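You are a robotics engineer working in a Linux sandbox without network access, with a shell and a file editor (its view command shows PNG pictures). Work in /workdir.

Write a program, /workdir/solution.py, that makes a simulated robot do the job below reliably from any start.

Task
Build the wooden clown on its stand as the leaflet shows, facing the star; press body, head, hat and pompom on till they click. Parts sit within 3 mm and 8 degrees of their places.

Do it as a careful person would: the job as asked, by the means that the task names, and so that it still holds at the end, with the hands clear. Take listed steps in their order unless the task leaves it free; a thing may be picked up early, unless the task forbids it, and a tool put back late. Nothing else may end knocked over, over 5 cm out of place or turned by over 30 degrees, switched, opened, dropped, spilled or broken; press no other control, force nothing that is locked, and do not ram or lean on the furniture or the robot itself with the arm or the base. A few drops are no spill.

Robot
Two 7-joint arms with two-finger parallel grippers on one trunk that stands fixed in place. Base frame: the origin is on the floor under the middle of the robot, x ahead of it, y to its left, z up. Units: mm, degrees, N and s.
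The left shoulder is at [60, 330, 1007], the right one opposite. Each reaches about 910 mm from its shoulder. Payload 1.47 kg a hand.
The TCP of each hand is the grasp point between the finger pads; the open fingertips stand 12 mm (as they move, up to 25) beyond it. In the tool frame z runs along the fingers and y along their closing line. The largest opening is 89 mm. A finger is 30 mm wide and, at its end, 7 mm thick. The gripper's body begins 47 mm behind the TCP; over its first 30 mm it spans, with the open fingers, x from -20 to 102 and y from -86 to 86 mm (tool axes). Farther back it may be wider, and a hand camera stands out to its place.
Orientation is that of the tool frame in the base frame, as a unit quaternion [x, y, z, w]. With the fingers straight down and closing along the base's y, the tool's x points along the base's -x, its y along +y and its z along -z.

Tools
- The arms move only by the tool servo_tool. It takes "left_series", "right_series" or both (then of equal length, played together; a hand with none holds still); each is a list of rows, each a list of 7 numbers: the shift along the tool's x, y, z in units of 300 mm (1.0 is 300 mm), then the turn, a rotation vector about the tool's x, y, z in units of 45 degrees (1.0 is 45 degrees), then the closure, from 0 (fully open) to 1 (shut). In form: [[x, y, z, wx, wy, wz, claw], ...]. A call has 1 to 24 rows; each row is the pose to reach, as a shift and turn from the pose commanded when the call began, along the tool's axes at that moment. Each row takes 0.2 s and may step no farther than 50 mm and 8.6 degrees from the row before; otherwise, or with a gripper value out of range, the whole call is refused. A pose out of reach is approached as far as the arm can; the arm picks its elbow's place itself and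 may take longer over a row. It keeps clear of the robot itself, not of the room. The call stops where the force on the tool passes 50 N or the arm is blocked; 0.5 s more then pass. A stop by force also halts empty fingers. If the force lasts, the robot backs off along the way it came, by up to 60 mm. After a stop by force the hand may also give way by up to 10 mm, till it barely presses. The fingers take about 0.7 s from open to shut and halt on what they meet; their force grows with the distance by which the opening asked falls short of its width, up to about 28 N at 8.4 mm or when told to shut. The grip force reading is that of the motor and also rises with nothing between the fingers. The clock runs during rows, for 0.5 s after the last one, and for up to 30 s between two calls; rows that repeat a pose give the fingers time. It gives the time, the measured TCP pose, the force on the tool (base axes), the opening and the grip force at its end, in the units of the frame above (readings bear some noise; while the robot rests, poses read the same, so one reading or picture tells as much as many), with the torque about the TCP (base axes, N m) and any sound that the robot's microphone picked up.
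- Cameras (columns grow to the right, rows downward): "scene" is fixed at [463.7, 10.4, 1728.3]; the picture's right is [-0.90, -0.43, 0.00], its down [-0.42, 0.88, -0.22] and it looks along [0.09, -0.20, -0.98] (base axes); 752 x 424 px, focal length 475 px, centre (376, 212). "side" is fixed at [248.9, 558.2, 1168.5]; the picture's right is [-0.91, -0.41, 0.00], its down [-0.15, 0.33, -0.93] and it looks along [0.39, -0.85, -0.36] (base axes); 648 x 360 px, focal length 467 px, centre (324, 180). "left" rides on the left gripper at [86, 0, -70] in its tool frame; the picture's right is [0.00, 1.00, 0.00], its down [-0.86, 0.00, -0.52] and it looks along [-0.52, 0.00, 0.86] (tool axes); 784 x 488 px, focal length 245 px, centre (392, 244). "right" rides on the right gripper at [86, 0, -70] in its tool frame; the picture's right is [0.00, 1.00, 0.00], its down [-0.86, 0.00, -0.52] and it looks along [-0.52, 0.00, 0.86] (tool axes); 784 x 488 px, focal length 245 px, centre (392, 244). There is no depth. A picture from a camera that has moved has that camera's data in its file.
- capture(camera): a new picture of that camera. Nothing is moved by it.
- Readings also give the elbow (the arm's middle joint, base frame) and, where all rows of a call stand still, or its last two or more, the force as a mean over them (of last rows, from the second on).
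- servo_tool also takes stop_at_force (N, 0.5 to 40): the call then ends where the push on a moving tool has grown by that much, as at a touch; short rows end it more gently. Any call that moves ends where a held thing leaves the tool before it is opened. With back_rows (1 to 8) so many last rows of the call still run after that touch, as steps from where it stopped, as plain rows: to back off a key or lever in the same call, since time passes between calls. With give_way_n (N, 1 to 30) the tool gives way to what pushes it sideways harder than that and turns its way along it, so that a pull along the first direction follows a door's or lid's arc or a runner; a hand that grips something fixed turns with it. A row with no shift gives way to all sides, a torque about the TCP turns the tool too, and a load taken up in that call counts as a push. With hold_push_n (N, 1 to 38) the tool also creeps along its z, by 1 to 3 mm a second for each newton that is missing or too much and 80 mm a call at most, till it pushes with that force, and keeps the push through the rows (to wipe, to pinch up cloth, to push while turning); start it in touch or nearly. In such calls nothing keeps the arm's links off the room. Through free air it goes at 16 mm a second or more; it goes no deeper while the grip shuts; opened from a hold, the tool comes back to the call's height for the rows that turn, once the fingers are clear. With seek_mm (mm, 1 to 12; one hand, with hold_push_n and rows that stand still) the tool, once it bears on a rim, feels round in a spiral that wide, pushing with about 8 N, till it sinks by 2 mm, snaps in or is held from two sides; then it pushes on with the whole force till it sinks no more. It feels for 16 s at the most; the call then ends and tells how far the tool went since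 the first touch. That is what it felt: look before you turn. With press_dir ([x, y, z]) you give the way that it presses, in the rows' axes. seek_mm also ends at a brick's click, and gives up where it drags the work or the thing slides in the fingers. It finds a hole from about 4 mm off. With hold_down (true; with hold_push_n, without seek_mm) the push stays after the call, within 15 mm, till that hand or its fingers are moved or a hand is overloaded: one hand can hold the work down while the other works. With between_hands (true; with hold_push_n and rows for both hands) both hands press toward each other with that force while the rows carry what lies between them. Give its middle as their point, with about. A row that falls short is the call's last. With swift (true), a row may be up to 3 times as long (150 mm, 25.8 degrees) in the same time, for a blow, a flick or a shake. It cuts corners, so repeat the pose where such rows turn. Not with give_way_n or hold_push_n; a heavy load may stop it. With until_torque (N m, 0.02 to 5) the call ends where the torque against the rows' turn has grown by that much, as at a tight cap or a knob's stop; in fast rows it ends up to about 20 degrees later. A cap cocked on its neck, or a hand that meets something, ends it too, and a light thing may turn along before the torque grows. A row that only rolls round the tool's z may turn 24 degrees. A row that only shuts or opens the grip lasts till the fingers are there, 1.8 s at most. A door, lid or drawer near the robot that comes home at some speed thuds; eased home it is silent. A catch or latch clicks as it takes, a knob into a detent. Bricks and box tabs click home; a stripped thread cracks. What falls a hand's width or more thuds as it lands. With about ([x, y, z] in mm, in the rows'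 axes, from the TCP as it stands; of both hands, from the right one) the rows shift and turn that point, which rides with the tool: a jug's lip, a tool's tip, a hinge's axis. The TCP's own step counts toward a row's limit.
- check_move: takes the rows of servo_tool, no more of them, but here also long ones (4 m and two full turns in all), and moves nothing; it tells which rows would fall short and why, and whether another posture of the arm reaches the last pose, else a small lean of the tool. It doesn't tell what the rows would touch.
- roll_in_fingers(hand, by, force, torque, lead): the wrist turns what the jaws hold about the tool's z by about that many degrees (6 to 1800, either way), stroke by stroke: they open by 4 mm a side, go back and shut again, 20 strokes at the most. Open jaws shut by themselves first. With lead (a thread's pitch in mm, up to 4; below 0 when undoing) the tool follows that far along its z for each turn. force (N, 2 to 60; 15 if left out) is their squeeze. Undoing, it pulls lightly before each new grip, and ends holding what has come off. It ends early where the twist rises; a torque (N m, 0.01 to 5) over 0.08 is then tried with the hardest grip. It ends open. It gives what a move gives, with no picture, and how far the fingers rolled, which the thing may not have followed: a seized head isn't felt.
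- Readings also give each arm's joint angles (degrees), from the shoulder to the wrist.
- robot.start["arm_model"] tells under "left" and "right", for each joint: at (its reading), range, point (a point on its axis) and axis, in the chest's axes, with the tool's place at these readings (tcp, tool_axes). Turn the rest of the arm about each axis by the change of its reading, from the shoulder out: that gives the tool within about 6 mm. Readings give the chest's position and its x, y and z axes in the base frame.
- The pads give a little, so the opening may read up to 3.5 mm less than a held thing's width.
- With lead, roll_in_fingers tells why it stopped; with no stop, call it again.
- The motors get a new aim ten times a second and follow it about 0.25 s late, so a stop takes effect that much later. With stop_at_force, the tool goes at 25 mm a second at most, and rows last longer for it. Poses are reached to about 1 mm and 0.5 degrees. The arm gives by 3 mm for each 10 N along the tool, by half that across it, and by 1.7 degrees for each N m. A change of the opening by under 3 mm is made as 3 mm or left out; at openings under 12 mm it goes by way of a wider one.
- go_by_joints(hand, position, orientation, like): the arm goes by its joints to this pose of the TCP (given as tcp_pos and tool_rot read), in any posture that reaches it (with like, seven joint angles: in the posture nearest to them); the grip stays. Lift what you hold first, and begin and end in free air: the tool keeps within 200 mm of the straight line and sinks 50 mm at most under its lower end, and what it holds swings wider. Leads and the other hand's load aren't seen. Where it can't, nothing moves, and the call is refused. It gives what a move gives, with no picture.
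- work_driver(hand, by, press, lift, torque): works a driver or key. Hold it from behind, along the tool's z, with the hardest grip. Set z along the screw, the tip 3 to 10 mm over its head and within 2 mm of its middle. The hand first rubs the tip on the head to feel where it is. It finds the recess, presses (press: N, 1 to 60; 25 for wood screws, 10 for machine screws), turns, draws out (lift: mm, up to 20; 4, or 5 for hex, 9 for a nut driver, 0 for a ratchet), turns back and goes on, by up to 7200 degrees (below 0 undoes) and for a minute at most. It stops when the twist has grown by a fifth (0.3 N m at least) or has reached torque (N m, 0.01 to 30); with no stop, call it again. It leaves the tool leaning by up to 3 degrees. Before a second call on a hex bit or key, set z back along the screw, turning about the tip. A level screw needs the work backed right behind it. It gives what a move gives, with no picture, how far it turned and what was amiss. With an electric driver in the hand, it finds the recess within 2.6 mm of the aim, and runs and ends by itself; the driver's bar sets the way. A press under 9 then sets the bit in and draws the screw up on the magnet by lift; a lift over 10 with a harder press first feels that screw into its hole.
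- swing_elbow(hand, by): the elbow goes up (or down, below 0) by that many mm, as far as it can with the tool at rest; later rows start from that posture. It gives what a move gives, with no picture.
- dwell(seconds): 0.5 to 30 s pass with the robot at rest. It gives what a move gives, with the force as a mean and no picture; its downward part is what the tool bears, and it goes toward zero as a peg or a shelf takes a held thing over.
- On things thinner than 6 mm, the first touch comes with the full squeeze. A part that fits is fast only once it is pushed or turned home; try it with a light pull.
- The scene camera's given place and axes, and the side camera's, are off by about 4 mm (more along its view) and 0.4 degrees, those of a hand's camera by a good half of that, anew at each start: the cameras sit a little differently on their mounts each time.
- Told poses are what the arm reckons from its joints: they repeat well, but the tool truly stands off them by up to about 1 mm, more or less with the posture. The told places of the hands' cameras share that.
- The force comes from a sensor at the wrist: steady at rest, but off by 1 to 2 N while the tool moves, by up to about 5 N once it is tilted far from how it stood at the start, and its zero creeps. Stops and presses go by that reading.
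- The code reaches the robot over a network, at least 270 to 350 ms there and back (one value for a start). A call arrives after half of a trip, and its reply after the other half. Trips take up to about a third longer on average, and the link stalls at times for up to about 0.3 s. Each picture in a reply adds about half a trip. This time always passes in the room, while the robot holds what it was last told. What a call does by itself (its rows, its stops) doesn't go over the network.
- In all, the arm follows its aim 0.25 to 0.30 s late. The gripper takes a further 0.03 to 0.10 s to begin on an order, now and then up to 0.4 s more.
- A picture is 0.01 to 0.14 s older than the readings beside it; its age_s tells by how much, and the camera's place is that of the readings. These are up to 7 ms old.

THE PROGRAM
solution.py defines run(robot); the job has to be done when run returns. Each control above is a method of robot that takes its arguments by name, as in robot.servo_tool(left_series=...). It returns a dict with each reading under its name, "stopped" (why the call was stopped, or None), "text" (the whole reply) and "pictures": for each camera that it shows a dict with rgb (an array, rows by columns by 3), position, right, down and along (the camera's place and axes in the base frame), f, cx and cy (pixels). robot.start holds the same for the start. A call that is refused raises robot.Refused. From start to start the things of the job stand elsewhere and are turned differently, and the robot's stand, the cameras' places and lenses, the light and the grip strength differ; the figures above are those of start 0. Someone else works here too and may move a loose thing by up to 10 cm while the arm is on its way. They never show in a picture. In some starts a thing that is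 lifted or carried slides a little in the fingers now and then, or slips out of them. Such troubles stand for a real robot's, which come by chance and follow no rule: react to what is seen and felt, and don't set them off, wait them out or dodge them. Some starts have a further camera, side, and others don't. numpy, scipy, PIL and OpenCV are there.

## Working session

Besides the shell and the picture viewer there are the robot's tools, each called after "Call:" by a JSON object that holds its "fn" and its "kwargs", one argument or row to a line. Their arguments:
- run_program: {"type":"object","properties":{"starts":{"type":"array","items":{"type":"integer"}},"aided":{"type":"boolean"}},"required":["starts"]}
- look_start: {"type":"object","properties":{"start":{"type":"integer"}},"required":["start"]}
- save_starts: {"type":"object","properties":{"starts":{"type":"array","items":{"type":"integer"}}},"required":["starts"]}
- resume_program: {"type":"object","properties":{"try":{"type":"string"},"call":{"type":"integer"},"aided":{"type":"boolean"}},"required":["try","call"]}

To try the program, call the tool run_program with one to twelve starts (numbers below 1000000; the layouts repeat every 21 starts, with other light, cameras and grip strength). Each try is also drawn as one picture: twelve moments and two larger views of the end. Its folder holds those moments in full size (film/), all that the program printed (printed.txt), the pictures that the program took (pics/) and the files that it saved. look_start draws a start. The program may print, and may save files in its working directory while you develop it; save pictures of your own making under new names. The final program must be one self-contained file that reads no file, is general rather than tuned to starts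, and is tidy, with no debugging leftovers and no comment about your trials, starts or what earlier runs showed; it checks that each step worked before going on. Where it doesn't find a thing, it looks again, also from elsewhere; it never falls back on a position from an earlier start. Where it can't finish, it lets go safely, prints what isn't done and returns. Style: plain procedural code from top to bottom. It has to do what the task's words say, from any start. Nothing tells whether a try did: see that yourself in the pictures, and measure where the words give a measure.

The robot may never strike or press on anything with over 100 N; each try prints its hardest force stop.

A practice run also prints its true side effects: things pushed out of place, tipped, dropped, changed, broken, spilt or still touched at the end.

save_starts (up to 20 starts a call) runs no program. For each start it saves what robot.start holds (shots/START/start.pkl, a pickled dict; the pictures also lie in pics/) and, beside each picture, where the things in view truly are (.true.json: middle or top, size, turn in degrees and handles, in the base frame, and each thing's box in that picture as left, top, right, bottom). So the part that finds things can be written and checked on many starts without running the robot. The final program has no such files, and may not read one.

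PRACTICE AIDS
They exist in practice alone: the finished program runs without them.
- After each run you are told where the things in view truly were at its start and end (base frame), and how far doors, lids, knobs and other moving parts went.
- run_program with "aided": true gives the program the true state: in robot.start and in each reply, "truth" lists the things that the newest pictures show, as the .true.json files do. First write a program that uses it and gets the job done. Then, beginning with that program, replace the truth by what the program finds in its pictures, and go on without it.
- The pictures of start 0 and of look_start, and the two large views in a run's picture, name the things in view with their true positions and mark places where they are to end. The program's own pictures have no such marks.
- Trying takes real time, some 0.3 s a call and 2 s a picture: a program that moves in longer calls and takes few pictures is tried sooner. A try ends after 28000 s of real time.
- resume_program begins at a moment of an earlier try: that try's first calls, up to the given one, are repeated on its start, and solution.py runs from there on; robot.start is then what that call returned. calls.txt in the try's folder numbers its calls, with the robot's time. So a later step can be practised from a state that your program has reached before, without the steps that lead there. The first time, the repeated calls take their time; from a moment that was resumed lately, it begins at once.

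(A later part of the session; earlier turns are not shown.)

Call:
{"fn": "run_program", "kwargs": {
  "starts": [1,3,4,7,8,10,12,20,11,13],
  "aided": true
}}

```text
start 1: the program ran to its end; ended at 1545 s after 925 calls; force stops 0; side effects: none; picture: runs/016_start1/film.png
truly, at the start (base frame, mm): doll stand middle [677.0, -168.0, 777.0], turned -107.0 degrees; clown shoe middle [760.0, -48.0, 747.0], turned -97.0 degrees; ankle frill middle [784.0, -197.0, 744.0], turned 35.0 degrees; striped leg bead middle [535.0, -209.0, 752.0], turned 138.0 degrees; clown arm middle [537.0, -249.0, 752.0], turned -148.0 degrees; clown shoe middle [581.0, -70.0, 747.0], turned 67.0 degrees; ankle frill middle [698.0, -68.0, 744.0], turned 155.0 degrees; striped leg bead middle [561.0, 91.0, 752.0], turned -44.0 degrees; clown arm middle [676.0, -383.0, 750.0], turned -13.0 degrees; neck ruff middle [534.0, -343.0, 744.0], turned 154.0 degrees; yarn hair ring middle [777.0, -475.0, 744.0], turned -125.0 degrees; wooden balloon middle [725.0, 17.0, 801.0], turned -90.0 degrees; clown body middle [672.0, -472.0, 759.0], turned 106.0 degrees; clown head middle [775.0, -343.0, 756.0], turned -22.0 degrees; clown hat middle [605.0, -387.0, 756.0], turned 151.0 degrees; pompom middle [654.0, -292.0, 748.0], turned 61.0 degrees
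truly, at the end (base frame, mm): doll stand middle [677.0, -169.0, 777.0], turned -107.0 degrees; clown shoe middle [663.0, -180.0, 760.0], turned -107.0 degrees; ankle frill middle [673.0, -183.0, 771.0], turned -154.0 degrees; striped leg bead middle [681.0, -155.0, 787.0], turned 111.0 degrees; clown arm middle [666.0, -205.0, 840.0], turned -107.0 degrees; clown shoe middle [672.0, -151.0, 760.0], turned -108.0 degrees; ankle frill middle [682.0, -155.0, 771.0], turned 153.0 degrees; striped leg bead middle [673.0, -183.0, 787.0], turned 72.0 degrees; clown arm middle [689.0, -133.0, 840.0], turned 70.0 degrees; neck ruff middle [677.0, -169.0, 857.0], turned -68.0 degrees; yarn hair ring middle [678.0, -169.0, 905.0], turned -98.0 degrees; wooden balloon middle [695.0, -219.0, 800.0], turned 49.0 degrees; clown body middle [677.0, -169.0, 837.0], turned -107.0 degrees; clown head middle [675.0, -168.0, 891.0], turned -108.0 degrees; clown hat middle [678.0, -169.0, 926.0], turned 172.0 degrees; pompom middle [679.0, -169.0, 943.0], turned 87.0 degrees
the clown is built

start 3: the program ran to its end; ended at 2219 s after 1269 calls; force stops 0; side effects: none; picture: runs/016_start3/film.png
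truly, at the start (base frame, mm): doll stand middle [700.0, -95.0, 777.0], turned -90.0 degrees; clown shoe middle [631.0, -101.0, 747.0], turned 0.0 degrees; ankle frill middle [499.0, -104.0, 744.0], turned 89.0 degrees; striped leg bead middle [550.0, -195.0, 752.0], turned 173.0 degrees; clown arm middle [573.0, 175.0, 745.0], turned 116.0 degrees; clown shoe middle [777.0, 5.0, 747.0], turned 13.0 degrees; ankle frill middle [790.0, -111.0, 744.0], turned 124.0 degrees; striped leg bead middle [698.0, -230.0, 752.0], turned 25.0 degrees; clown arm middle [610.0, 106.0, 747.0], turned -3.0 degrees; neck ruff middle [688.0, -403.0, 744.0], turned -39.0 degrees; yarn hair ring middle [759.0, -294.0, 744.0], turned -136.0 degrees; wooden balloon middle [725.0, 67.0, 801.0], turned -90.0 degrees; clown body middle [571.0, -117.0, 759.0], turned 178.0 degrees; clown head middle [776.0, -229.0, 756.0], turned -41.0 degrees; clown hat middle [616.0, -296.0, 756.0], turned -162.0 degrees; pompom middle [764.0, -372.0, 748.0], turned 48.0 degrees
truly, at the end (base frame, mm): doll stand middle [699.0, -95.0, 777.0], turned -90.0 degrees; clown shoe middle [690.0, -81.0, 760.0], turned -90.0 degrees; ankle frill middle [700.0, -110.0, 771.0], turned -153.0 degrees; striped leg bead middle [699.0, -110.0, 787.0], turned 152.0 degrees; clown arm middle [701.0, -58.0, 840.0], turned 88.0 degrees; clown shoe middle [690.0, -110.0, 760.0], turned -90.0 degrees; ankle frill middle [700.0, -81.0, 771.0], turned -126.0 degrees; striped leg bead middle [700.0, -80.0, 787.0], turned 73.0 degrees; clown arm middle [699.0, -133.0, 840.0], turned -89.0 degrees; neck ruff middle [699.0, -95.0, 857.0], turned 106.0 degrees; yarn hair ring middle [700.0, -95.0, 905.0], turned -39.0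 degrees; wooden balloon middle [724.0, -133.0, 800.0], turned 14.0 degrees; clown body middle [699.0, -95.0, 837.0], turned -90.0 degrees; clown head middle [697.0, -95.0, 891.0], turned -91.0 degrees; clown hat middle [700.0, -95.0, 926.0], turned -33.0 degrees; pompom middle [700.0, -95.0, 943.0], turned 161.0 degrees
the arm has slid in the fingers
the arm slipped out of the right hand
the head has slid in the fingers
the balloon slipped out of the right hand
the clown is built

start 4: the program ran to its end; ended at 1859 s after 1132 calls; force stops 0; side effects: none; picture: runs/016_start4/film.png
truly, at the start (base frame, mm): doll stand middle [698.0, -105.0, 777.0], turned 173.0 degrees; clown shoe middle [524.0, 100.0, 747.0], turned 141.0 degrees; ankle frill middle [537.0, -43.0, 744.0], turned -142.0 degrees; striped leg bead middle [692.0, 136.0, 752.0], turned -63.0 degrees; clown arm middle [759.0, 50.0, 750.0], turned -176.0 degrees; clown shoe middle [829.0, -401.0, 747.0], turned 166.0 degrees; ankle frill middle [581.0, -315.0, 744.0], turned 121.0 degrees; striped leg bead middle [569.0, 165.0, 752.0], turned 154.0 degrees; clown arm middle [636.0, -38.0, 750.0], turned 73.0 degrees; neck ruff middle [539.0, -379.0, 744.0], turned -173.0 degrees; yarn hair ring middle [551.0, -180.0, 744.0], turned 29.0 degrees; wooden balloon middle [725.0, 67.0, 801.0], turned -90.0 degrees; clown body middle [674.0, -209.0, 759.0], turned 86.0 degrees; clown head middle [765.0, -288.0, 756.0], turned -108.0 degrees; clown hat middle [658.0, -382.0, 756.0], turned -40.0 degrees; pompom middle [796.0, -59.0, 748.0], turned 101.0 degrees
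truly, at the end (base frame, mm): doll stand middle [703.0, -103.0, 777.0], turned 173.0 degrees; clown shoe middle [719.0, -95.0, 760.0], turned 173.0 degrees; ankle frill middle [718.0, -105.0, 771.0], turned -178.0 degrees; striped leg bead middle [718.0, -105.0, 787.0], turned -72.0 degrees; clown arm middle [741.0, -108.0, 840.0], turned -7.0 degrees; clown shoe middle [690.0, -91.0, 760.0], turned 172.0 degrees; ankle frill middle [688.0, -101.0, 771.0], turned 170.0 degrees; striped leg bead middle [688.0, -102.0, 787.0], turned -109.0 degrees; clown arm middle [666.0, -99.0, 840.0], turned 175.0 degrees; neck ruff middle [703.0, -104.0, 857.0], turned -136.0 degrees; yarn hair ring middle [704.0, -104.0, 905.0], turned 47.0 degrees; wooden balloon middle [662.0, -125.0, 800.0], turned -38.0 degrees; clown body middle [703.0, -103.0, 837.0], turned 173.0 degrees; clown head middle [704.0, -101.0, 891.0], turned 175.0 degrees; clown hat middle [703.0, -104.0, 926.0], turned 49.0 degrees; pompom middle [703.0, -104.0, 943.0], turned 137.0 degrees
the arm has slid in the fingers
the arm has slid in the fingers
the arm missed its peg
the pompom has slid in the fingers
the balloon missed its peg
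the clown is built

start 7: the program ran to its end; ended at 1702 s after 983 calls; force stops 0; side effects: none; picture: runs/016_start7/film.png
truly, at the start (base frame, mm): doll stand middle [631.0, -70.0, 777.0], turned 158.0 degrees; clown shoe middle [518.0, -112.0, 747.0], turned -65.0 degrees; ankle frill middle [632.0, -171.0, 744.0], turned -98.0 degrees; striped leg bead middle [592.0, 30.0, 752.0], turned -10.0 degrees; clown arm middle [530.0, 112.0, 745.0], turned -9.0 degrees; clown shoe middle [768.0, -54.0, 747.0], turned -170.0 degrees; ankle frill middle [755.0, -305.0, 744.0], turned 45.0 degrees; striped leg bead middle [781.0, -168.0, 752.0], turned -26.0 degrees; clown arm middle [639.0, 124.0, 750.0], turned 70.0 degrees; neck ruff middle [527.0, -270.0, 744.0], turned -81.0 degrees; yarn hair ring middle [539.0, -342.0, 744.0], turned -176.0 degrees; wooden balloon middle [725.0, 67.0, 801.0], turned -90.0 degrees; clown body middle [790.0, 21.0, 759.0], turned -2.0 degrees; clown head middle [606.0, -265.0, 756.0], turned 174.0 degrees; clown hat middle [705.0, -173.0, 756.0], turned 108.0 degrees; pompom middle [715.0, -390.0, 748.0], turned -99.0 degrees
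truly, at the end (base frame, mm): doll stand middle [633.0, -70.0, 777.0], turned 158.0 degrees; clown shoe middle [650.0, -66.0, 760.0], turned 158.0 degrees; ankle frill middle [619.0, -64.0, 771.0], turned -48.0 degrees; striped leg bead middle [619.0, -64.0, 787.0], turned -159.0 degrees; clown arm middle [668.0, -82.0, 840.0], turned -19.0 degrees; clown shoe middle [623.0, -55.0, 760.0], turned 158.0 degrees; ankle frill middle [647.0, -75.0, 771.0], turned -25.0 degrees; striped leg bead middle [647.0, -74.0, 787.0], turned -51.0 degrees; clown arm middle [598.0, -54.0, 840.0], turned 154.0 degrees; neck ruff middle [632.0, -69.0, 857.0], turned -58.0 degrees; yarn hair ring middle [632.0, -69.0, 905.0], turned -37.0 degrees; wooden balloon middle [580.0, -78.0, 800.0], turned -47.0 degrees; clown body middle [633.0, -70.0, 837.0], turned 159.0 degrees; clown head middle [634.0, -67.0, 891.0], turned 157.0 degrees; clown hat middle [633.0, -69.0, 926.0], turned 98.0 degrees; pompom middle [633.0, -69.0, 943.0], turned 32.0 degrees
the right hand got no hold of the arm
the right hand got no hold of the arm
the arm has slid in the fingers
the head has slid in the fingers
the pompom has slid in the fingers
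the pompom missed its peg
the clown is built

start 8: the program ran to its end; ended at 1713 s after 979 calls; force stops 0; side effects: none; picture: runs/016_start8/film.png
truly, at the start (base frame, mm): doll stand middle [700.0, -45.0, 777.0], turned -90.0 degrees; clown shoe middle [532.0, -30.0, 747.0], turned -112.0 degrees; ankle frill middle [757.0, 46.0, 744.0], turned 51.0 degrees; striped leg bead middle [603.0, -167.0, 752.0], turned -131.0 degrees; clown arm middle [629.0, -257.0, 745.0], turned 43.0 degrees; clown shoe middle [668.0, -142.0, 747.0], turned 74.0 degrees; ankle frill middle [665.0, 190.0, 744.0], turned 106.0 degrees; striped leg bead middle [616.0, 52.0, 752.0], turned -128.0 degrees; clown arm middle [578.0, -12.0, 745.0], turned 38.0 degrees; neck ruff middle [762.0, -195.0, 744.0], turned -171.0 degrees; yarn hair ring middle [597.0, -34.0, 744.0], turned -3.0 degrees; wooden balloon middle [725.0, 117.0, 801.0], turned -90.0 degrees; clown body middle [637.0, -326.0, 759.0], turned -154.0 degrees; clown head middle [772.0, -46.0, 756.0], turned -122.0 degrees; clown hat middle [750.0, -295.0, 756.0], turned 22.0 degrees; pompom middle [510.0, 89.0, 748.0], turned 103.0 degrees
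truly, at the end (base frame, mm): doll stand middle [699.0, -46.0, 777.0], turned -90.0 degrees; clown shoe middle [688.0, -61.0, 760.0], turned -90.0 degrees; ankle frill middle [700.0, -31.0, 771.0], turned -64.0 degrees; striped leg bead middle [699.0, -61.0, 787.0], turned -152.0 degrees; clown arm middle [698.0, -83.0, 840.0], turned -91.0 degrees; clown shoe middle [689.0, -31.0, 760.0], turned -90.0 degrees; ankle frill middle [699.0, -60.0, 771.0], turned 89.0 degrees; striped leg bead middle [699.0, -31.0, 787.0], turned 169.0 degrees; clown arm middle [700.0, -8.0, 840.0], turned 89.0 degrees; neck ruff middle [698.0, -45.0, 857.0], turned -108.0 degrees; yarn hair ring middle [699.0, -46.0, 905.0], turned -113.0 degrees; wooden balloon middle [730.0, -92.0, 800.0], turned 8.0 degrees; clown body middle [699.0, -46.0, 837.0], turned -90.0 degrees; clown head middle [696.0, -46.0, 891.0], turned -90.0 degrees; clown hat middle [700.0, -47.0, 926.0], turned 160.0 degrees; pompom middle [700.0, -47.0, 943.0], turned 6.0 degrees
the pompom missed its peg
the balloon is not where it was
the clown is built

start 10: the program ran to its end; ended at 3300 s after 1833 calls; force stops 1, the hardest at 50 N; side effects: pressed on flush door leaf with the arm or base; picture: runs/016_start10/film.png
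truly, at the start (base frame, mm): doll stand middle [698.0, -131.0, 777.0], turned -89.0 degrees; clown shoe middle [577.0, -15.0, 747.0], turned -2.0 degrees; ankle frill middle [563.0, -169.0, 744.0], turned 151.0 degrees; striped leg bead middle [522.0, -66.0, 752.0], turned -155.0 degrees; clown arm middle [715.0, 70.0, 750.0], turned 127.0 degrees; clown shoe middle [544.0, -218.0, 747.0], turned -102.0 degrees; ankle frill middle [597.0, -88.0, 744.0], turned -163.0 degrees; striped leg bead middle [806.0, -165.0, 752.0], turned -71.0 degrees; clown arm middle [646.0, 143.0, 757.0], turned -36.0 degrees; neck ruff middle [725.0, -369.0, 744.0], turned -32.0 degrees; yarn hair ring middle [742.0, -237.0, 744.0], turned 69.0 degrees; wooden balloon middle [725.0, 117.0, 801.0], turned -90.0 degrees; clown body middle [819.0, -14.0, 759.0], turned 102.0 degrees; clown head middle [531.0, -317.0, 756.0], turned 96.0 degrees; clown hat middle [643.0, -262.0, 756.0], turned -94.0 degrees; pompom middle [646.0, 197.0, 748.0], turned -110.0 degrees
truly, at the end (base frame, mm): doll stand middle [690.0, -125.0, 777.0], turned -91.0 degrees; clown shoe middle [680.0, -139.0, 760.0], turned -91.0 degrees; ankle frill middle [690.0, -140.0, 771.0], turned -63.0 degrees; striped leg bead middle [690.0, -110.0, 787.0], turned -116.0 degrees; clown arm middle [708.0, -150.0, 839.0], turned -16.0 degrees; clown shoe middle [680.0, -110.0, 760.0], turned -91.0 degrees; ankle frill middle [691.0, -110.0, 771.0], turned -173.0 degrees; striped leg bead middle [690.0, -140.0, 787.0], turned -22.0 degrees; clown arm middle [691.0, -87.0, 840.0], turned 88.0 degrees; neck ruff middle [691.0, -125.0, 857.0], turned 105.0 degrees; yarn hair ring middle [690.0, -124.0, 905.0], turned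 46.0 degrees; wooden balloon middle [536.0, -32.0, 748.0], turned 111.0 degrees; clown body middle [690.0, -125.0, 837.0], turned -91.0 degrees; clown head middle [687.0, -125.0, 891.0], turned -90.0 degrees; clown hat middle [690.0, -124.0, 926.0], turned 96.0 degrees; pompom middle [690.0, -124.0, 943.0], turned -96.0 degrees
the arm is not seen in the left hand
the right hand got no hold of the pompom
the pompom is not where it was
the balloon missed its peg
the right arm was stopped on its way
the balloon has slid in the fingers
the balloon missed its peg
the balloon missed its peg
the balloon missed its peg
the balloon missed its peg
the balloon missed its peg
the balloon missed its peg
the balloon missed its peg
the balloon missed its peg
the balloon missed its peg
the balloon missed its peg
the balloon missed its peg
the balloon missed its peg
the balloon missed its peg
the balloon missed its peg
the balloon missed its peg
the balloon missed its peg
the balloon missed its peg
not done: the balloon is not mounted
the clown is not finished

start 12: the program ran to its end; ended at 1639 s after 962 calls; force stops 0; side effects: none; picture: runs/016_start12/film.png
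truly, at the start (base frame, mm): doll stand middle [700.0, -145.0, 777.0], turned -90.0 degrees; clown shoe middle [776.0, -308.0, 747.0], turned -132.0 degrees; ankle frill middle [650.0, -52.0, 744.0], turned -60.0 degrees; striped leg bead middle [560.0, 121.0, 752.0], turned -8.0 degrees; clown arm middle [613.0, -110.0, 745.0], turned 32.0 degrees; clown shoe middle [805.0, -83.0, 747.0], turned 122.0 degrees; ankle frill middle [565.0, -444.0, 744.0], turned -180.0 degrees; striped leg bead middle [594.0, -215.0, 752.0], turned -74.0 degrees; clown arm middle [747.0, -229.0, 745.0], turned 134.0 degrees; neck ruff middle [626.0, -293.0, 744.0], turned -80.0 degrees; yarn hair ring middle [798.0, -166.0, 744.0], turned -35.0 degrees; wooden balloon middle [725.0, 17.0, 801.0], turned -90.0 degrees; clown body middle [654.0, -451.0, 759.0], turned -116.0 degrees; clown head middle [560.0, -306.0, 756.0], turned 2.0 degrees; clown hat middle [573.0, -162.0, 756.0], turned 29.0 degrees; pompom middle [693.0, -51.0, 748.0], turned 95.0 degrees
truly, at the end (base frame, mm): doll stand middle [697.0, -143.0, 777.0], turned -91.0 degrees; clown shoe middle [688.0, -127.0, 760.0], turned -91.0 degrees; ankle frill middle [697.0, -158.0, 771.0], turned -9.0 degrees; striped leg bead middle [697.0, -128.0, 787.0], turned 5.0 degrees; clown arm middle [698.0, -105.0, 840.0], turned 90.0 degrees; clown shoe middle [687.0, -157.0, 760.0], turned -92.0 degrees; ankle frill middle [698.0, -128.0, 771.0], turned -94.0 degrees; striped leg bead middle [698.0, -157.0, 787.0], turned -77.0 degrees; clown arm middle [696.0, -180.0, 840.0], turned -93.0 degrees; neck ruff middle [697.0, -143.0, 857.0], turned -50.0 degrees; yarn hair ring middle [697.0, -143.0, 905.0], turned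 -109.0 degrees; wooden balloon middle [721.0, -186.0, 800.0], turned 43.0 degrees; clown body middle [697.0, -143.0, 837.0], turned -91.0 degrees; clown head middle [695.0, -143.0, 891.0], turned -90.0 degrees; clown hat middle [698.0, -143.0, 926.0], turned -90.0 degrees; pompom middle [698.0, -143.0, 943.0], turned 162.0 degrees
the shoe has slid in the fingers
the bead is not where it was
the head slipped out of the left hand
the clown is built

start 20: the program ran to its end; ended at 2967 s after 1697 calls; force stops 0; side effects: none; picture: runs/016_start20/film.png
truly, at the start (base frame, mm): doll stand middle [703.0, -6.0, 777.0], turned -180.0 degrees; clown shoe middle [692.0, -290.0, 747.0], turned 58.0 degrees; ankle frill middle [613.0, -188.0, 744.0], turned 169.0 degrees; striped leg bead middle [682.0, 182.0, 752.0], turned 55.0 degrees; clown arm middle [605.0, 187.0, 745.0], turned 75.0 degrees; clown shoe middle [646.0, -366.0, 747.0], turned -6.0 degrees; ankle frill middle [678.0, -100.0, 744.0], turned 98.0 degrees; striped leg bead middle [804.0, 134.0, 752.0], turned -25.0 degrees; clown arm middle [790.0, 33.0, 750.0], turned -28.0 degrees; neck ruff middle [558.0, 28.0, 744.0], turned 19.0 degrees; yarn hair ring middle [740.0, -118.0, 744.0], turned -171.0 degrees; wooden balloon middle [725.0, 117.0, 801.0], turned -90.0 degrees; clown body middle [580.0, -67.0, 759.0], turned -147.0 degrees; clown head middle [762.0, -182.0, 756.0], turned 32.0 degrees; clown hat middle [583.0, -279.0, 756.0], turned 169.0 degrees; pompom middle [663.0, -164.0, 748.0], turned 103.0 degrees
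truly, at the end (base frame, mm): doll stand middle [702.0, -7.0, 777.0], turned -179.0 degrees; clown shoe middle [686.0, 3.0, 760.0], turned -179.0 degrees; ankle frill middle [717.0, -6.0, 771.0], turned 141.0 degrees; striped leg bead middle [686.0, -7.0, 787.0], turned 23.0 degrees; clown arm middle [740.0, -5.0, 840.0], turned 3.0 degrees; clown shoe middle [717.0, 4.0, 760.0], turned -179.0 degrees; ankle frill middle [687.0, -6.0, 771.0], turned 0.0 degrees; striped leg bead middle [717.0, -7.0, 787.0], turned 66.0 degrees; clown arm middle [664.0, -8.0, 840.0], turned -179.0 degrees; neck ruff middle [702.0, -6.0, 857.0], turned 11.0 degrees; yarn hair ring middle [703.0, -6.0, 905.0], turned 104.0 degrees; wooden balloon middle [663.0, -31.0, 800.0], turned -51.0 degrees; clown body middle [702.0, -7.0, 837.0], turned -179.0 degrees; clown head middle [703.0, -3.0, 891.0], turned -179.0 degrees; clown hat middle [704.0, -6.0, 926.0], turned -22.0 degrees; pompom middle [704.0, -6.0, 943.0], turned -128.0 degrees
the shoe is not where it was
the pompom missed its peg
the pompom missed its peg
the pompom missed its peg
the pompom missed its peg
the pompom missed its peg
the pompom missed its peg
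the balloon is not where it was
the balloon missed its peg
the balloon missed its peg
the balloon missed its peg
the balloon is not where it was
the balloon missed its peg
the pompom missed its peg
the pompom has slid in the fingers
the clown is built

start 11: the program ran to its end; ended at 1561 s after 825 calls; force stops 1, the hardest at 50 N; side effects: none; picture: runs/016_start11/film.png
truly, at the start (base frame, mm): doll stand middle [700.0, -45.0, 777.0], turned -90.0 degrees; clown shoe middle [763.0, -186.0, 747.0], turned 120.0 degrees; ankle frill middle [664.0, -151.0, 744.0], turned -113.0 degrees; striped leg bead middle [590.0, 185.0, 752.0], turned -82.0 degrees; clown arm middle [754.0, -59.0, 747.0], turned -122.0 degrees; clown shoe middle [586.0, -151.0, 747.0], turned -167.0 degrees; ankle frill middle [535.0, 23.0, 744.0], turned 159.0 degrees; striped leg bead middle [597.0, -4.0, 752.0], turned 143.0 degrees; clown arm middle [585.0, -51.0, 752.0], turned 134.0 degrees; neck ruff middle [554.0, -269.0, 744.0], turned 174.0 degrees; yarn hair ring middle [683.0, -335.0, 744.0], turned -179.0 degrees; wooden balloon middle [725.0, 117.0, 801.0], turned -90.0 degrees; clown body middle [782.0, 8.0, 759.0], turned -7.0 degrees; clown head middle [782.0, -335.0, 756.0], turned -26.0 degrees; clown hat middle [693.0, -225.0, 756.0], turned -114.0 degrees; pompom middle [763.0, -232.0, 748.0], turned 107.0 degrees
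truly, at the end (base frame, mm): doll stand middle [698.0, -45.0, 777.0], turned -90.0 degrees; clown shoe middle [688.0, -30.0, 760.0], turned -90.0 degrees; ankle frill middle [699.0, -30.0, 771.0], turned -145.0 degrees; striped leg bead middle [698.0, -30.0, 787.0], turned -12.0 degrees; clown arm middle [754.0, -20.0, 747.0], turned -129.0 degrees; clown shoe middle [688.0, -59.0, 760.0], turned -90.0 degrees; ankle frill middle [698.0, -59.0, 771.0], turned 149.0 degrees; striped leg bead middle [698.0, -60.0, 787.0], turned 158.0 degrees; clown arm middle [699.0, -7.0, 840.0], turned 90.0 degrees; neck ruff middle [554.0, -269.0, 744.0], turned 174.0 degrees; yarn hair ring middle [683.0, -335.0, 744.0], turned -179.0 degrees; wooden balloon middle [652.0, 110.0, 801.0], turned -52.0 degrees; clown body middle [698.0, -45.0, 837.0], turned -90.0 degrees; clown head middle [782.0, -335.0, 756.0], turned -26.0 degrees; clown hat middle [693.0, -225.0, 756.0], turned -114.0 degrees; pompom middle [763.0, -232.0, 748.0], turned 107.0 degrees
the body is not seen in the left hand
no hand gets at the arm
the balloon slipped out of the right hand
no hand gets at the arm
no hand gets at the arm
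the arm missed its peg
the arm has slid in the fingers
the arm has slid in the fingers
the arm has slid in the fingers
no hand gets at the arm
no hand gets at the arm
no hand gets at the arm
no hand gets at the arm
no hand gets at the arm
no hand gets at the arm
no hand gets at the arm
no hand gets at the arm
no hand gets at the arm
no hand gets at the arm
no hand gets at the arm
no hand gets at the arm
no hand gets at the arm
no hand gets at the arm
not done: the balloon is not mounted
not done: the head is not mounted
not done: the ruff is not mounted
not done: the hair is not mounted
not done: the hat is not mounted
not done: the arm is not mounted
not done: the pompom is not mounted
the clown is not finished

start 13: the program ran to its end; ended at 1876 s after 1068 calls; force stops 0; side effects: none; picture: runs/016_start13/film.png
truly, at the start (base frame, mm): doll stand middle [678.0, 11.0, 777.0], turned 176.0 degrees; clown shoe middle [796.0, 135.0, 747.0], turned -128.0 degrees; ankle frill middle [796.0, -9.0, 744.0], turned 1.0 degrees; striped leg bead middle [755.0, -221.0, 752.0], turned 61.0 degrees; clown arm middle [613.0, 35.0, 747.0], turned 71.0 degrees; clown shoe middle [629.0, -106.0, 747.0], turned -19.0 degrees; ankle frill middle [664.0, -184.0, 744.0], turned 58.0 degrees; striped leg bead middle [568.0, -147.0, 752.0], turned -83.0 degrees; clown arm middle [628.0, 109.0, 758.0], turned 97.0 degrees; neck ruff middle [677.0, -353.0, 744.0], turned -8.0 degrees; yarn hair ring middle [749.0, -138.0, 744.0], turned 62.0 degrees; wooden balloon middle [725.0, 117.0, 801.0], turned -90.0 degrees; clown body middle [582.0, -223.0, 759.0], turned -172.0 degrees; clown head middle [754.0, -329.0, 756.0], turned -135.0 degrees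; clown hat middle [608.0, -364.0, 756.0], turned 15.0 degrees; pompom middle [559.0, -42.0, 748.0], turned -47.0 degrees
truly, at the end (base frame, mm): doll stand middle [678.0, 12.0, 777.0], turned 177.0 degrees; clown shoe middle [664.0, 22.0, 760.0], turned 177.0 degrees; ankle frill middle [664.0, 13.0, 771.0], turned -103.0 degrees; striped leg bead middle [693.0, 11.0, 787.0], turned -26.0 degrees; clown arm middle [641.0, 13.0, 840.0], turned 177.0 degrees; clown shoe middle [693.0, 20.0, 760.0], turned 176.0 degrees; ankle frill middle [693.0, 11.0, 771.0], turned -24.0 degrees; striped leg bead middle [663.0, 12.0, 787.0], turned 139.0 degrees; clown arm middle [716.0, 9.0, 840.0], turned -5.0 degrees; neck ruff middle [678.0, 12.0, 857.0], turned 25.0 degrees; yarn hair ring middle [680.0, 12.0, 905.0], turned 167.0 degrees; wooden balloon middle [635.0, -18.0, 800.0], turned -18.0 degrees; clown body middle [678.0, 12.0, 837.0], turned 177.0 degrees; clown head middle [679.0, 15.0, 891.0], turned 179.0 degrees; clown hat middle [680.0, 12.0, 926.0], turned 125.0 degrees; pompom middle [680.0, 12.0, 943.0], turned -12.0 degrees
the arm slipped out of the left hand
the hat is not where it was
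the pompom has slid in the fingers
the balloon is not where it was
the balloon has slid in the fingers
the balloon slipped out of the right hand
the clown is built
```

```bash
cd /workdir && cp -r src src_016 && cat lg; grep -n "SETBACK\|STOPPED" runs/016_start10/log.txt | head -12 | cut -c1-260
```

```text
#!/bin/bash
# lg RUN [level] [from] [to] : compact view of a dev log. level 0: key events; 1: + fits; 2: all
f=runs/$1/log.txt; lv=${2:-0}; a=${3:-0}; b=${4:-99999}
awk -v a=$a -v b=$b -F'[][|]' '{ if ($0 ~ /^\[[0-9]+\|/) t=$2+0; if (t>=a && t<=b) print }' $f | case $lv in
0) grep -E "\] (==|SETBACK|EXCEPTION|SEAT|pressed|STOPPED|HEARD|found again)|^[^[]" | sed -E 's/width [0-9.]+//; s/size \[[^]]*\] //; s/  +/ /g' | cut -c1-170;;
1) grep -v -E "\] (hop|picture|  candidate|glide|watch|refused|  rival|  settle)" | sed -E 's/spread \[.*//; s/  +/ /g' | cut -c1-230;;
*) sed -E 's/  +/ /g' | cut -c1-260;;
esac
682:[691|95] SETBACK the arm is not seen in the left hand
1358:[1400|179] SETBACK the right hand got no hold of the pompom
1416:[1478|200] SETBACK the pompom is not where it was
1709:[1824|276] SETBACK the balloon missed its peg
1719:[1839|277] STOPPED the right forearm leant on something, up to 55 N | hardest press of base, trunk or arm so far: 39 N | stops so far: 2, the hardest at 50 N | stopped (right hand): the arm was blocked (forearm on something outside); the commanded pose is
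1720:[1839|277] SETBACK the right arm was stopped on its way
1746:[1869|281] SETBACK the balloon has slid in the fingers
1903:[2085|323] SETBACK the balloon missed its peg
1949:[2129|330] SETBACK the balloon missed its peg
1998:[2178|337] SETBACK the balloon missed its peg
2106:[2318|358] SETBACK the balloon missed its peg
2153:[2362|362] SETBACK the balloon missed its peg
```

View /workdir/runs/016_start10/film.png

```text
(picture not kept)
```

```bash
cd /workdir && ./lg 016_start10 2 1740 1875 | grep -v "picture\|candidate" | cut -c1-250; grep "\] room" runs/016_start10/log.txt | cut -c1-100
```

```text
[1740|264] glide right [ 681.8 -114.8 948.1] err [ 0.3 -0.5 1.6] F [ 0. -0.1 5.8] w 16.9 
[1741|264] glide right [ 682.6 -114.7 947.8] err [0.9 0.1 1.9] F [0.3 0.1 7.4] w 16.9 
[1742|264] glide right [ 682.4 -114.9 947.6] err [-0.2 -0.3 2. ] F [0.4 0.1 9.9] w 16.9 
[1744|264] glide right [ 683.1 -114.8 947.4] err [0.6 0. 2. ] F [ 0.5 0.4 11.9] w 16.9 
[1745|264] HEARD snap
[1745|264] glide right [ 683.1 -115.3 946.1] err [-0.1 -0.7 0.9] F [ 0.7 0.4 12.6] w 16.9 
[1745|264] pressed F [0.5 0.6 8.7] moved [ 1.6 -1. -2.6] asked [ 0.1 0.4 -11. ] CLICK
[1746|264] glide right [ 683.4 -115.4 946.4] err [-1. 1.2 -7.4] F [1.9 0.9 3.5] w 16.9 
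[1748|264] glide right [ 683.4 -115.3 946.5] err [0. 0.1 0.1] F [ 0.7 -0.2 -0.4] w 24.8 
[1750|264] glide right [651.2 -85.1 932.9] err [-1. -0.1 -2.1] F [ 0.7 -0.1 -0.2] w 24.8 
[1750|264] fitted pompom 0.64/121 <err [-2.3 0.2 0.7] tilt 0/2 yaw 0> stand 0.84/57 <err [-1.2 0.8 -1. ] tilt 0/0 yaw -0> hat 0.87/379 <err [-1.7 0.1 0.8] tilt 0/2 yaw 0> spread [0.5 0.5 0.5 1.9 1.9 7.1]
[1750|264] hanging support 0.66 against 0.64 <err [-2. 0.7 0.9] tilt 6/2 yaw 0>
[1750|264] SEAT pompom side 0.3 height -0.9 tilt 0.0 spin 0.0 None TRUE [ 0.1 3. 203. ] size [17.0, 17.0, 16.0] tilt 2 yaw -5
[1750|271] plan balloon right total 3.0 first 0.8 grips 227 78
[1750|271] == balloon pick right tilt 56 width 4.9
[1761|271] hop left [ 670.8 204.4 1127.5] q [ 10. 9. -1. 88. 10. 57. -70.] dq [ 0. -0. -0. 0. 0. -0. -0.] None
[1764|271] hop left [ 420. 380. 1080.] q [ -9. -39. -1. 139. 3. 60. -11.] dq [ 0. 0. -0. -0. -0. 0. 0.] None
[1765|271] route right by [0, np.int32(86), np.int32(1)] of 116 tries 6
[1768|271] hop right [512.4 276.7 880.8] q [ 74. 48. -18. 81. -74. 36. 141.] dq [-0. 0. -0. -0. -0. 0. 0.] None
[1770|271] hop right [668.9 126.2 815.9] q [ 60. 57. -24. 75. -59. 32. 111.] dq [-0. -0. 0. -0. -0. 0. -0.] None
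[1774|271] glide right [668.6 126.4 815.6] err [-0.8 0.8 0. ] F [ 0.1 0.3 -0.3] w 28.1 
[1774|271] still there? balloon support 0.94 of 125 moved [ 0.2 -2.1 0. ] [-0.3 -0.2 0.2] <err [ 0.5 -2.8 -1.2] tilt 5/5 yaw 0>
[1776|271] glide right [678.8 121.3 809.6] err [-0.2 -1.1 0.4] F [ 0.5 0.4 -0.1] w 28.1 
[1778|271] glide right [706. 118.3 789.7] err [-0. 0.1 -0.9] F [ 0.7 0.4 -0.1] w 28.1 
[1780|271] glide right [705.9 118.3 790.2] err [-0.1 0. 0.5] F [0.8 0. 0.3] w 4.7 
[1780|271] gripped balloon opening 4.7 of 4.9
[1782|271] glide right [708.3 116.6 824.8] err [ 0.3 0.2 -0.3] F [ 0.5 0.2 -0.4] w 4.7 
[1782|271] rival score 1.55 support 0.92 against 1.52 0.90 <err [ 1. -1.6 -2.8] tilt 5/5 yaw 0>
[1782|271] rival score 1.59 support 0.93 against 1.52 0.90 <err [-0.4 -1.4 -2.7] tilt 7/5 yaw 0>
[1782|271] hold balloon 1 support 0.90 of 94 score 1.52 shift [-0.7 0. -0.1] turn [0.2 0.2 0.3] <err [ 1. -1.6 -2.7] tilt 5/5 yaw 0> 
[1782|271] == balloon mount right tilt 60 width 4.9
[1782|273] route right by [0, np.int32(28), np.int32(29), np.int32(1)] of 99 tries 80
[1787|273] hop right [672.6 68.2 856.4] q [ 39. 40. -9. 93. -58. 12. 19.] dq [ 0. -0. -0. 0. -0. -0. 0.] None
[1790|273] hop right [506.7 -99.1 935.7] q [ 19. 18. -20. 138. -74. -57. 1.] dq [-2. -0. 2. -0. -0. 1. 0.] None
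[1792|273] hop right [ 656.8 -213.6 850.2] q [ 18. 39. -25. 124. -47. -54. 30.] dq [-0. 0. -0. -0. -0. -0. 0.] None
[1794|273] glide right [ 710.9 -181.9 814.1] err [ 0.8 -0.2 0.4] F [ 0.6 0.2 -0.3] w 4.7 
[1794|273] still there? stand support 0.78 of 35 moved [ 2.5 -2.8 -0. ] [-0. -0. 1.6] <err [ 1.3 -2. -1. ] tilt 0/0 yaw 2>
[1799|274] hop left [669.9 -42.2 794.5] q [ 3. 50. 33. 97. 27. 5. -37.] dq [-1. 0. 1. 0. -3. -0. 2.] None
[1800|274] watch left no. 0 cost 8.0 range 203 slope 47 azimuth -83
[1800|275] route left by [0, np.int32(44), np.int32(1)] of 51 tries 0
[1804|275] hop left [634. 8.4 853.7] q [ 23. 29. 5. 109. -36. 14. -65.] dq [-0. 0. 0. 0. -1. -0. 0.] None
[1806|275] hop left [ 577.9 -121.1 835.1] q [ 65. 43. -16. 93. -72. 42. -29.] dq [-2. -0. 2. -0. -1. 1. -0.] None
[1807|275] watch left no. 0 cost 9.3 range 247 slope 78 azimuth 2
[1807|275] rival score 1.28 support 0.83 against 1.31 0.85 <err [ 0. -1. -2.4] tilt 2/1 yaw 0>
[1807|275] rival score 1.32 support 0.85 against 1.31 0.85 <err [-0. -1. -2.5] tilt 2/1 yaw 0>
[1807|275] hold balloon 3 support 0.85 of 167 score 1.31 shift [-0.5 -0.1 0. ] turn [0.6 0.6 1. ] <err [ 0. -1. -2.4] tilt 2/1 yaw 0> 
[1807|275] fitted balloon 0.84/167 <err [ 0.1 -1.1 -2.4] tilt 1/1 yaw 0> stand 0.84/236 <err [ 0.1 -0.8 -1.2] tilt 0/0 yaw 0> spread [0.3 0.3 0.3 0.2 0.2 1.2]
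[1807|275] line up: shift [ 1. -1.5 -10. ] swing 1.3
[1810|275] glide right [ 712.2 -184.3 805.2] err [ 0.5 -0.5 1. ] F [ 1.1 -0.4 1.5] w 4.7 
[1811|275] glide right [ 711.9 -183.9 804.2] err [ 0.2 -0.1 0. ] F [ 2.4 -1.3 2.5] w 4.7 
[1811|275] rival score 1.25 support 0.79 against 1.24 0.80 <err [-0.5 -1.8 -2.4] tilt 1/1 yaw 0>
[1811|275] rival score 1.28 support 0.79 against 1.24 0.80 <err [-1.2 -2. -2.4] tilt 2/1 yaw 0>
[1811|275] hold balloon 2 support 0.80 of 131 score 1.24 shift [-0.2 0.1 0.2] turn [0.2 0.2 0.4] <err [-0.5 -1.7 -2.3] tilt 1/1 yaw 0> 
[1811|275] fitted balloon 0.82/130 <err [-0.4 -1.9 -2.3] tilt 1/1 yaw 0> stand 0.87/148 <err [ 1.3 -1.2 -1.1] tilt 0/0 yaw 0> spread [0.3 0.3 0.3 0.3 0.6 1.2]
[1811|275] line up: shift [-0.2 0.2 0.8] swing 0.2
[1814|275] glide right [ 710.9 -182.8 803.4] err [-0.8 0.2 -1.1] F [ 1.9 -1.1 1.3] w 4.7 
[1815|275] glide right [ 711.1 -183. 804.3] err [-0.6 0. -0.2] F [0.6 0.6 0.1] w 4.7 
[1817|276] glide right [ 713.1 -184.3 798.6] err [ 1.4 -1.3 5.1] F [ 1.6 -0.9 1.5] w 4.7 stopped in row 8 (right hand): the force on the tool changed by as much as was asked; the 
[1819|276] glide right [ 711.6 -182.7 798.8] err [-0.1 0.3 5.3] F [ 1.1 -0.7 1. ] w 4.7 stopped in row 4 (right hand): the force on the tool changed by as much as was asked; the 
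[1821|276] glide right [ 712.3 -182.4 799. ] err [0.6 0.6 5.5] F [0.9 0.4 0.3] w 4.7 stopped in row 4 (right hand): the force on the tool changed by as much as was asked; the 
[1821|276] rival score 1.32 support 0.80 against 1.29 0.79 <err [-1. -1.4 -3.2] tilt 1/1 yaw 0>
[1821|276] rival score 1.31 support 0.80 against 1.29 0.79 <err [-0.9 -1.4 -3.1] tilt 1/1 yaw 0>
[1821|276] hold balloon 2 support 0.79 of 129 score 1.29 shift [-0. -0.3 0. ] turn [ 0.2 -0.2 0.3] <err [-1.1 -1.4 -3.1] tilt 1/1 yaw 0> 
[1821|276] fitted balloon 0.79/129 <err [-1. -1.6 -3.1] tilt 1/1 yaw 0> stand 0.79/147 <err [ 0.6 -1. -1.1] tilt 0/0 yaw 0> spread [0.3 0.3 0.3 0.3 0.6 1.2]
[1821|276] descended balloon side 2.6 height 10.4 of 0 tilt 0.8 spin 0.0 hand [ 0.8 0.8 10.6] F [0.9 0.4 0.3]
[1824|276] glide right [ 712.1 -182.8 814. ] err [-0.4 -0.6 -0.5] F [ 0.7 0.3 -0.2] w 4.7 
[1824|276] SETBACK the balloon missed its peg
[1824|276] plan balloon right total 2.7 first 0.0 grips 228 1
[1824|276] == balloon mount right tilt 59 width 4.9
[1826|276] hop left [ 590.5 229.2 1001.1] q [ 27. 2. -7. 116. -35. 52. -20.] dq [ 2. -0. -2. 0. -0. -0. -0.] None
[1828|276] hop left [ 420. 380. 1080.] q [ -9. -39. -1. 139. 3. 60. -11.] dq [ 0. -0. -1. 0. -0. -0. 0.] None
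[1832|276] glide right [ 649.5 -197.1 814.7] err [-0.2 0.4 0.3] F [ 1.1 0.4 -0.3] w 4.7 
[1832|277] route right by [0, np.int32(6), np.int32(56), np.int32(1)] of 77 tries 17
[1834|277] hop right [ 603.5 -208.2 854.8] q [ 24. 33. -29. 137. -42. -56. 23.] dq [-3. -1. 3. 0. 0. 1. -2.] None
[1836|277] hop right [ 696. -396.7 852.1] q [ 18. 30. -21. 123. 15. -14. -40.] dq [ 1. 0. -2. 0. -4. 0. 4.] None
[1839|277] hop right [ 699.5 -302.1 849.2] q [ 15. 29. -16. 109. 72. 27. -102.] dq [-36. 2. 42. 8. -13. -37. 6.] stopped (right hand): the arm was blocked (forearm on something outside); the commanded pose is now the measured one
[1839|277] STOPPED the right forearm leant on something, up to 55 N | hardest press of base, trunk or arm so far: 39 N | stops so far: 2, the hardest at 50 N | stopped (right hand): the arm was blocked (forearm on something outside); the commanded po
[1839|277] SETBACK the right arm was stopped on its way
[1839|277] plan balloon right total 2.7 first 0.0 grips 228 1
[1839|277] == balloon mount right tilt 59 width 4.9
[1842|277] glide right [ 646.4 -347.7 821.5] err [-44.4 34.5 -73.9] F [10.2 30.7 4.6] w 4.7 stopped in row 1 (right hand): the arm was blocked (forearm on something outside); the com
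[1842|278] route right by [0, np.int32(24), np.int32(1)] of 80 tries 33
[1842|278] refused right [-30.3 29.6 37.1 127. 51.4 -16.9 -96.5] [ 0.2 13. 4.7 107.1 88.6 7.7 -136.4] other [ -6. -39.9 2.8 136.5 2.6 60.2 -8.7] it found no way there; nothing moved
[1848|278] hop right [ 691.1 -357.3 902. ] q [ -15. 21. 21. 117. 70. -5. -116.] dq [ 0. -0. -1. 1. -4. 0. 4.] None
[1850|278] hop right [ 734.4 -317.1 1048.1] q [ 0. 13. 5. 107. 89. 8. -136.] dq [ 0. 0. -0. -0. 1. -0. -1.] None
[1853|278] hop right [ 764.6 -270.6 924.7] q [ 7. 30. -9. 98. 93. 35. -131.] dq [-1. -0. 1. -0. -1. -1. -0.] None
[1854|278] hop right [ 747.8 -224.2 823. ] q [ 14. 48. -23. 90. 96. 62. -126.] dq [-2. -1. 2. 0. -1. -1. -0.] None
[1856|278] glide right [ 717.4 -188.1 815. ] err [-0.5 -0.4 0.6] F [ 0.8 0.4 -0.5] w 4.7 
[1856|279] still there? stand support 0.70 of 38 moved [-0.4 -1.8 0. ] [ 0. 0. -1.2] <err [ 0.2 -2.8 -1.1] tilt 0/0 yaw -1>
[1860|279] hop left [647. -53.9 822.6] q [16. 43. 15. 90. 44. 30. -7.] dq [-1. 0. 1. 0. -1. -0. 1.] None
[1862|279] watch left no. 0 cost 7.4 range 212 slope 53 azimuth -89
[1862|280] route left by [0, np.int32(19), np.int32(1)] of 56 tries 8
[1866|280] hop left [634. 8.4 853.7] q [ 23. 29. 5. 109. -36. 14. -65.] dq [ 0. -0. -0. 0. 0. -0. -1.] None
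[1868|280] hop left [ 592. -178.5 885.5] q [ 68. 43. -22. 89. -84. 31. -63.] dq [ 0. 0. -1. 0. 0. -0. 0.] None
[1869|280] watch left no. 0 cost 7.3 range 248 slope 71 azimuth -2
[1869|280] rival score 1.32 support 0.69 against 0.43 0.23 <err [-1.2 -2.3 -2.2] tilt 10/10 yaw 0>
[1869|280] rival score 1.54 support 0.89 against 1.32 0.69 <err [-0.5 -1.3 -2.1] tilt 10/10 yaw 0>
[1869|281] rival score 1.56 support 0.89 against 1.54 0.89 <err [-0.3 -1.3 -2.1] tilt 10/10 yaw 0>
[1869|281] hold balloon 3 support 0.89 of 344 score 1.54 shift [5.6 0.1 4.2] turn [ 1.1 -9.7 -1.7] <err [-0.5 -1.3 -2.1] tilt 10/10 yaw 0> LOOSE SLID 
[1869|281] SETBACK the balloon has slid in the fingers
[1869|288] route left by [0, np.int32(188), np.int32(87), np.int32(1)] of 206 tries 1
[95|34] room 490.0 -486.0 852.0 clutter 4445 found 17 rack 1.79 stand 1.50 balloon 1.85 body 1.58 he
```

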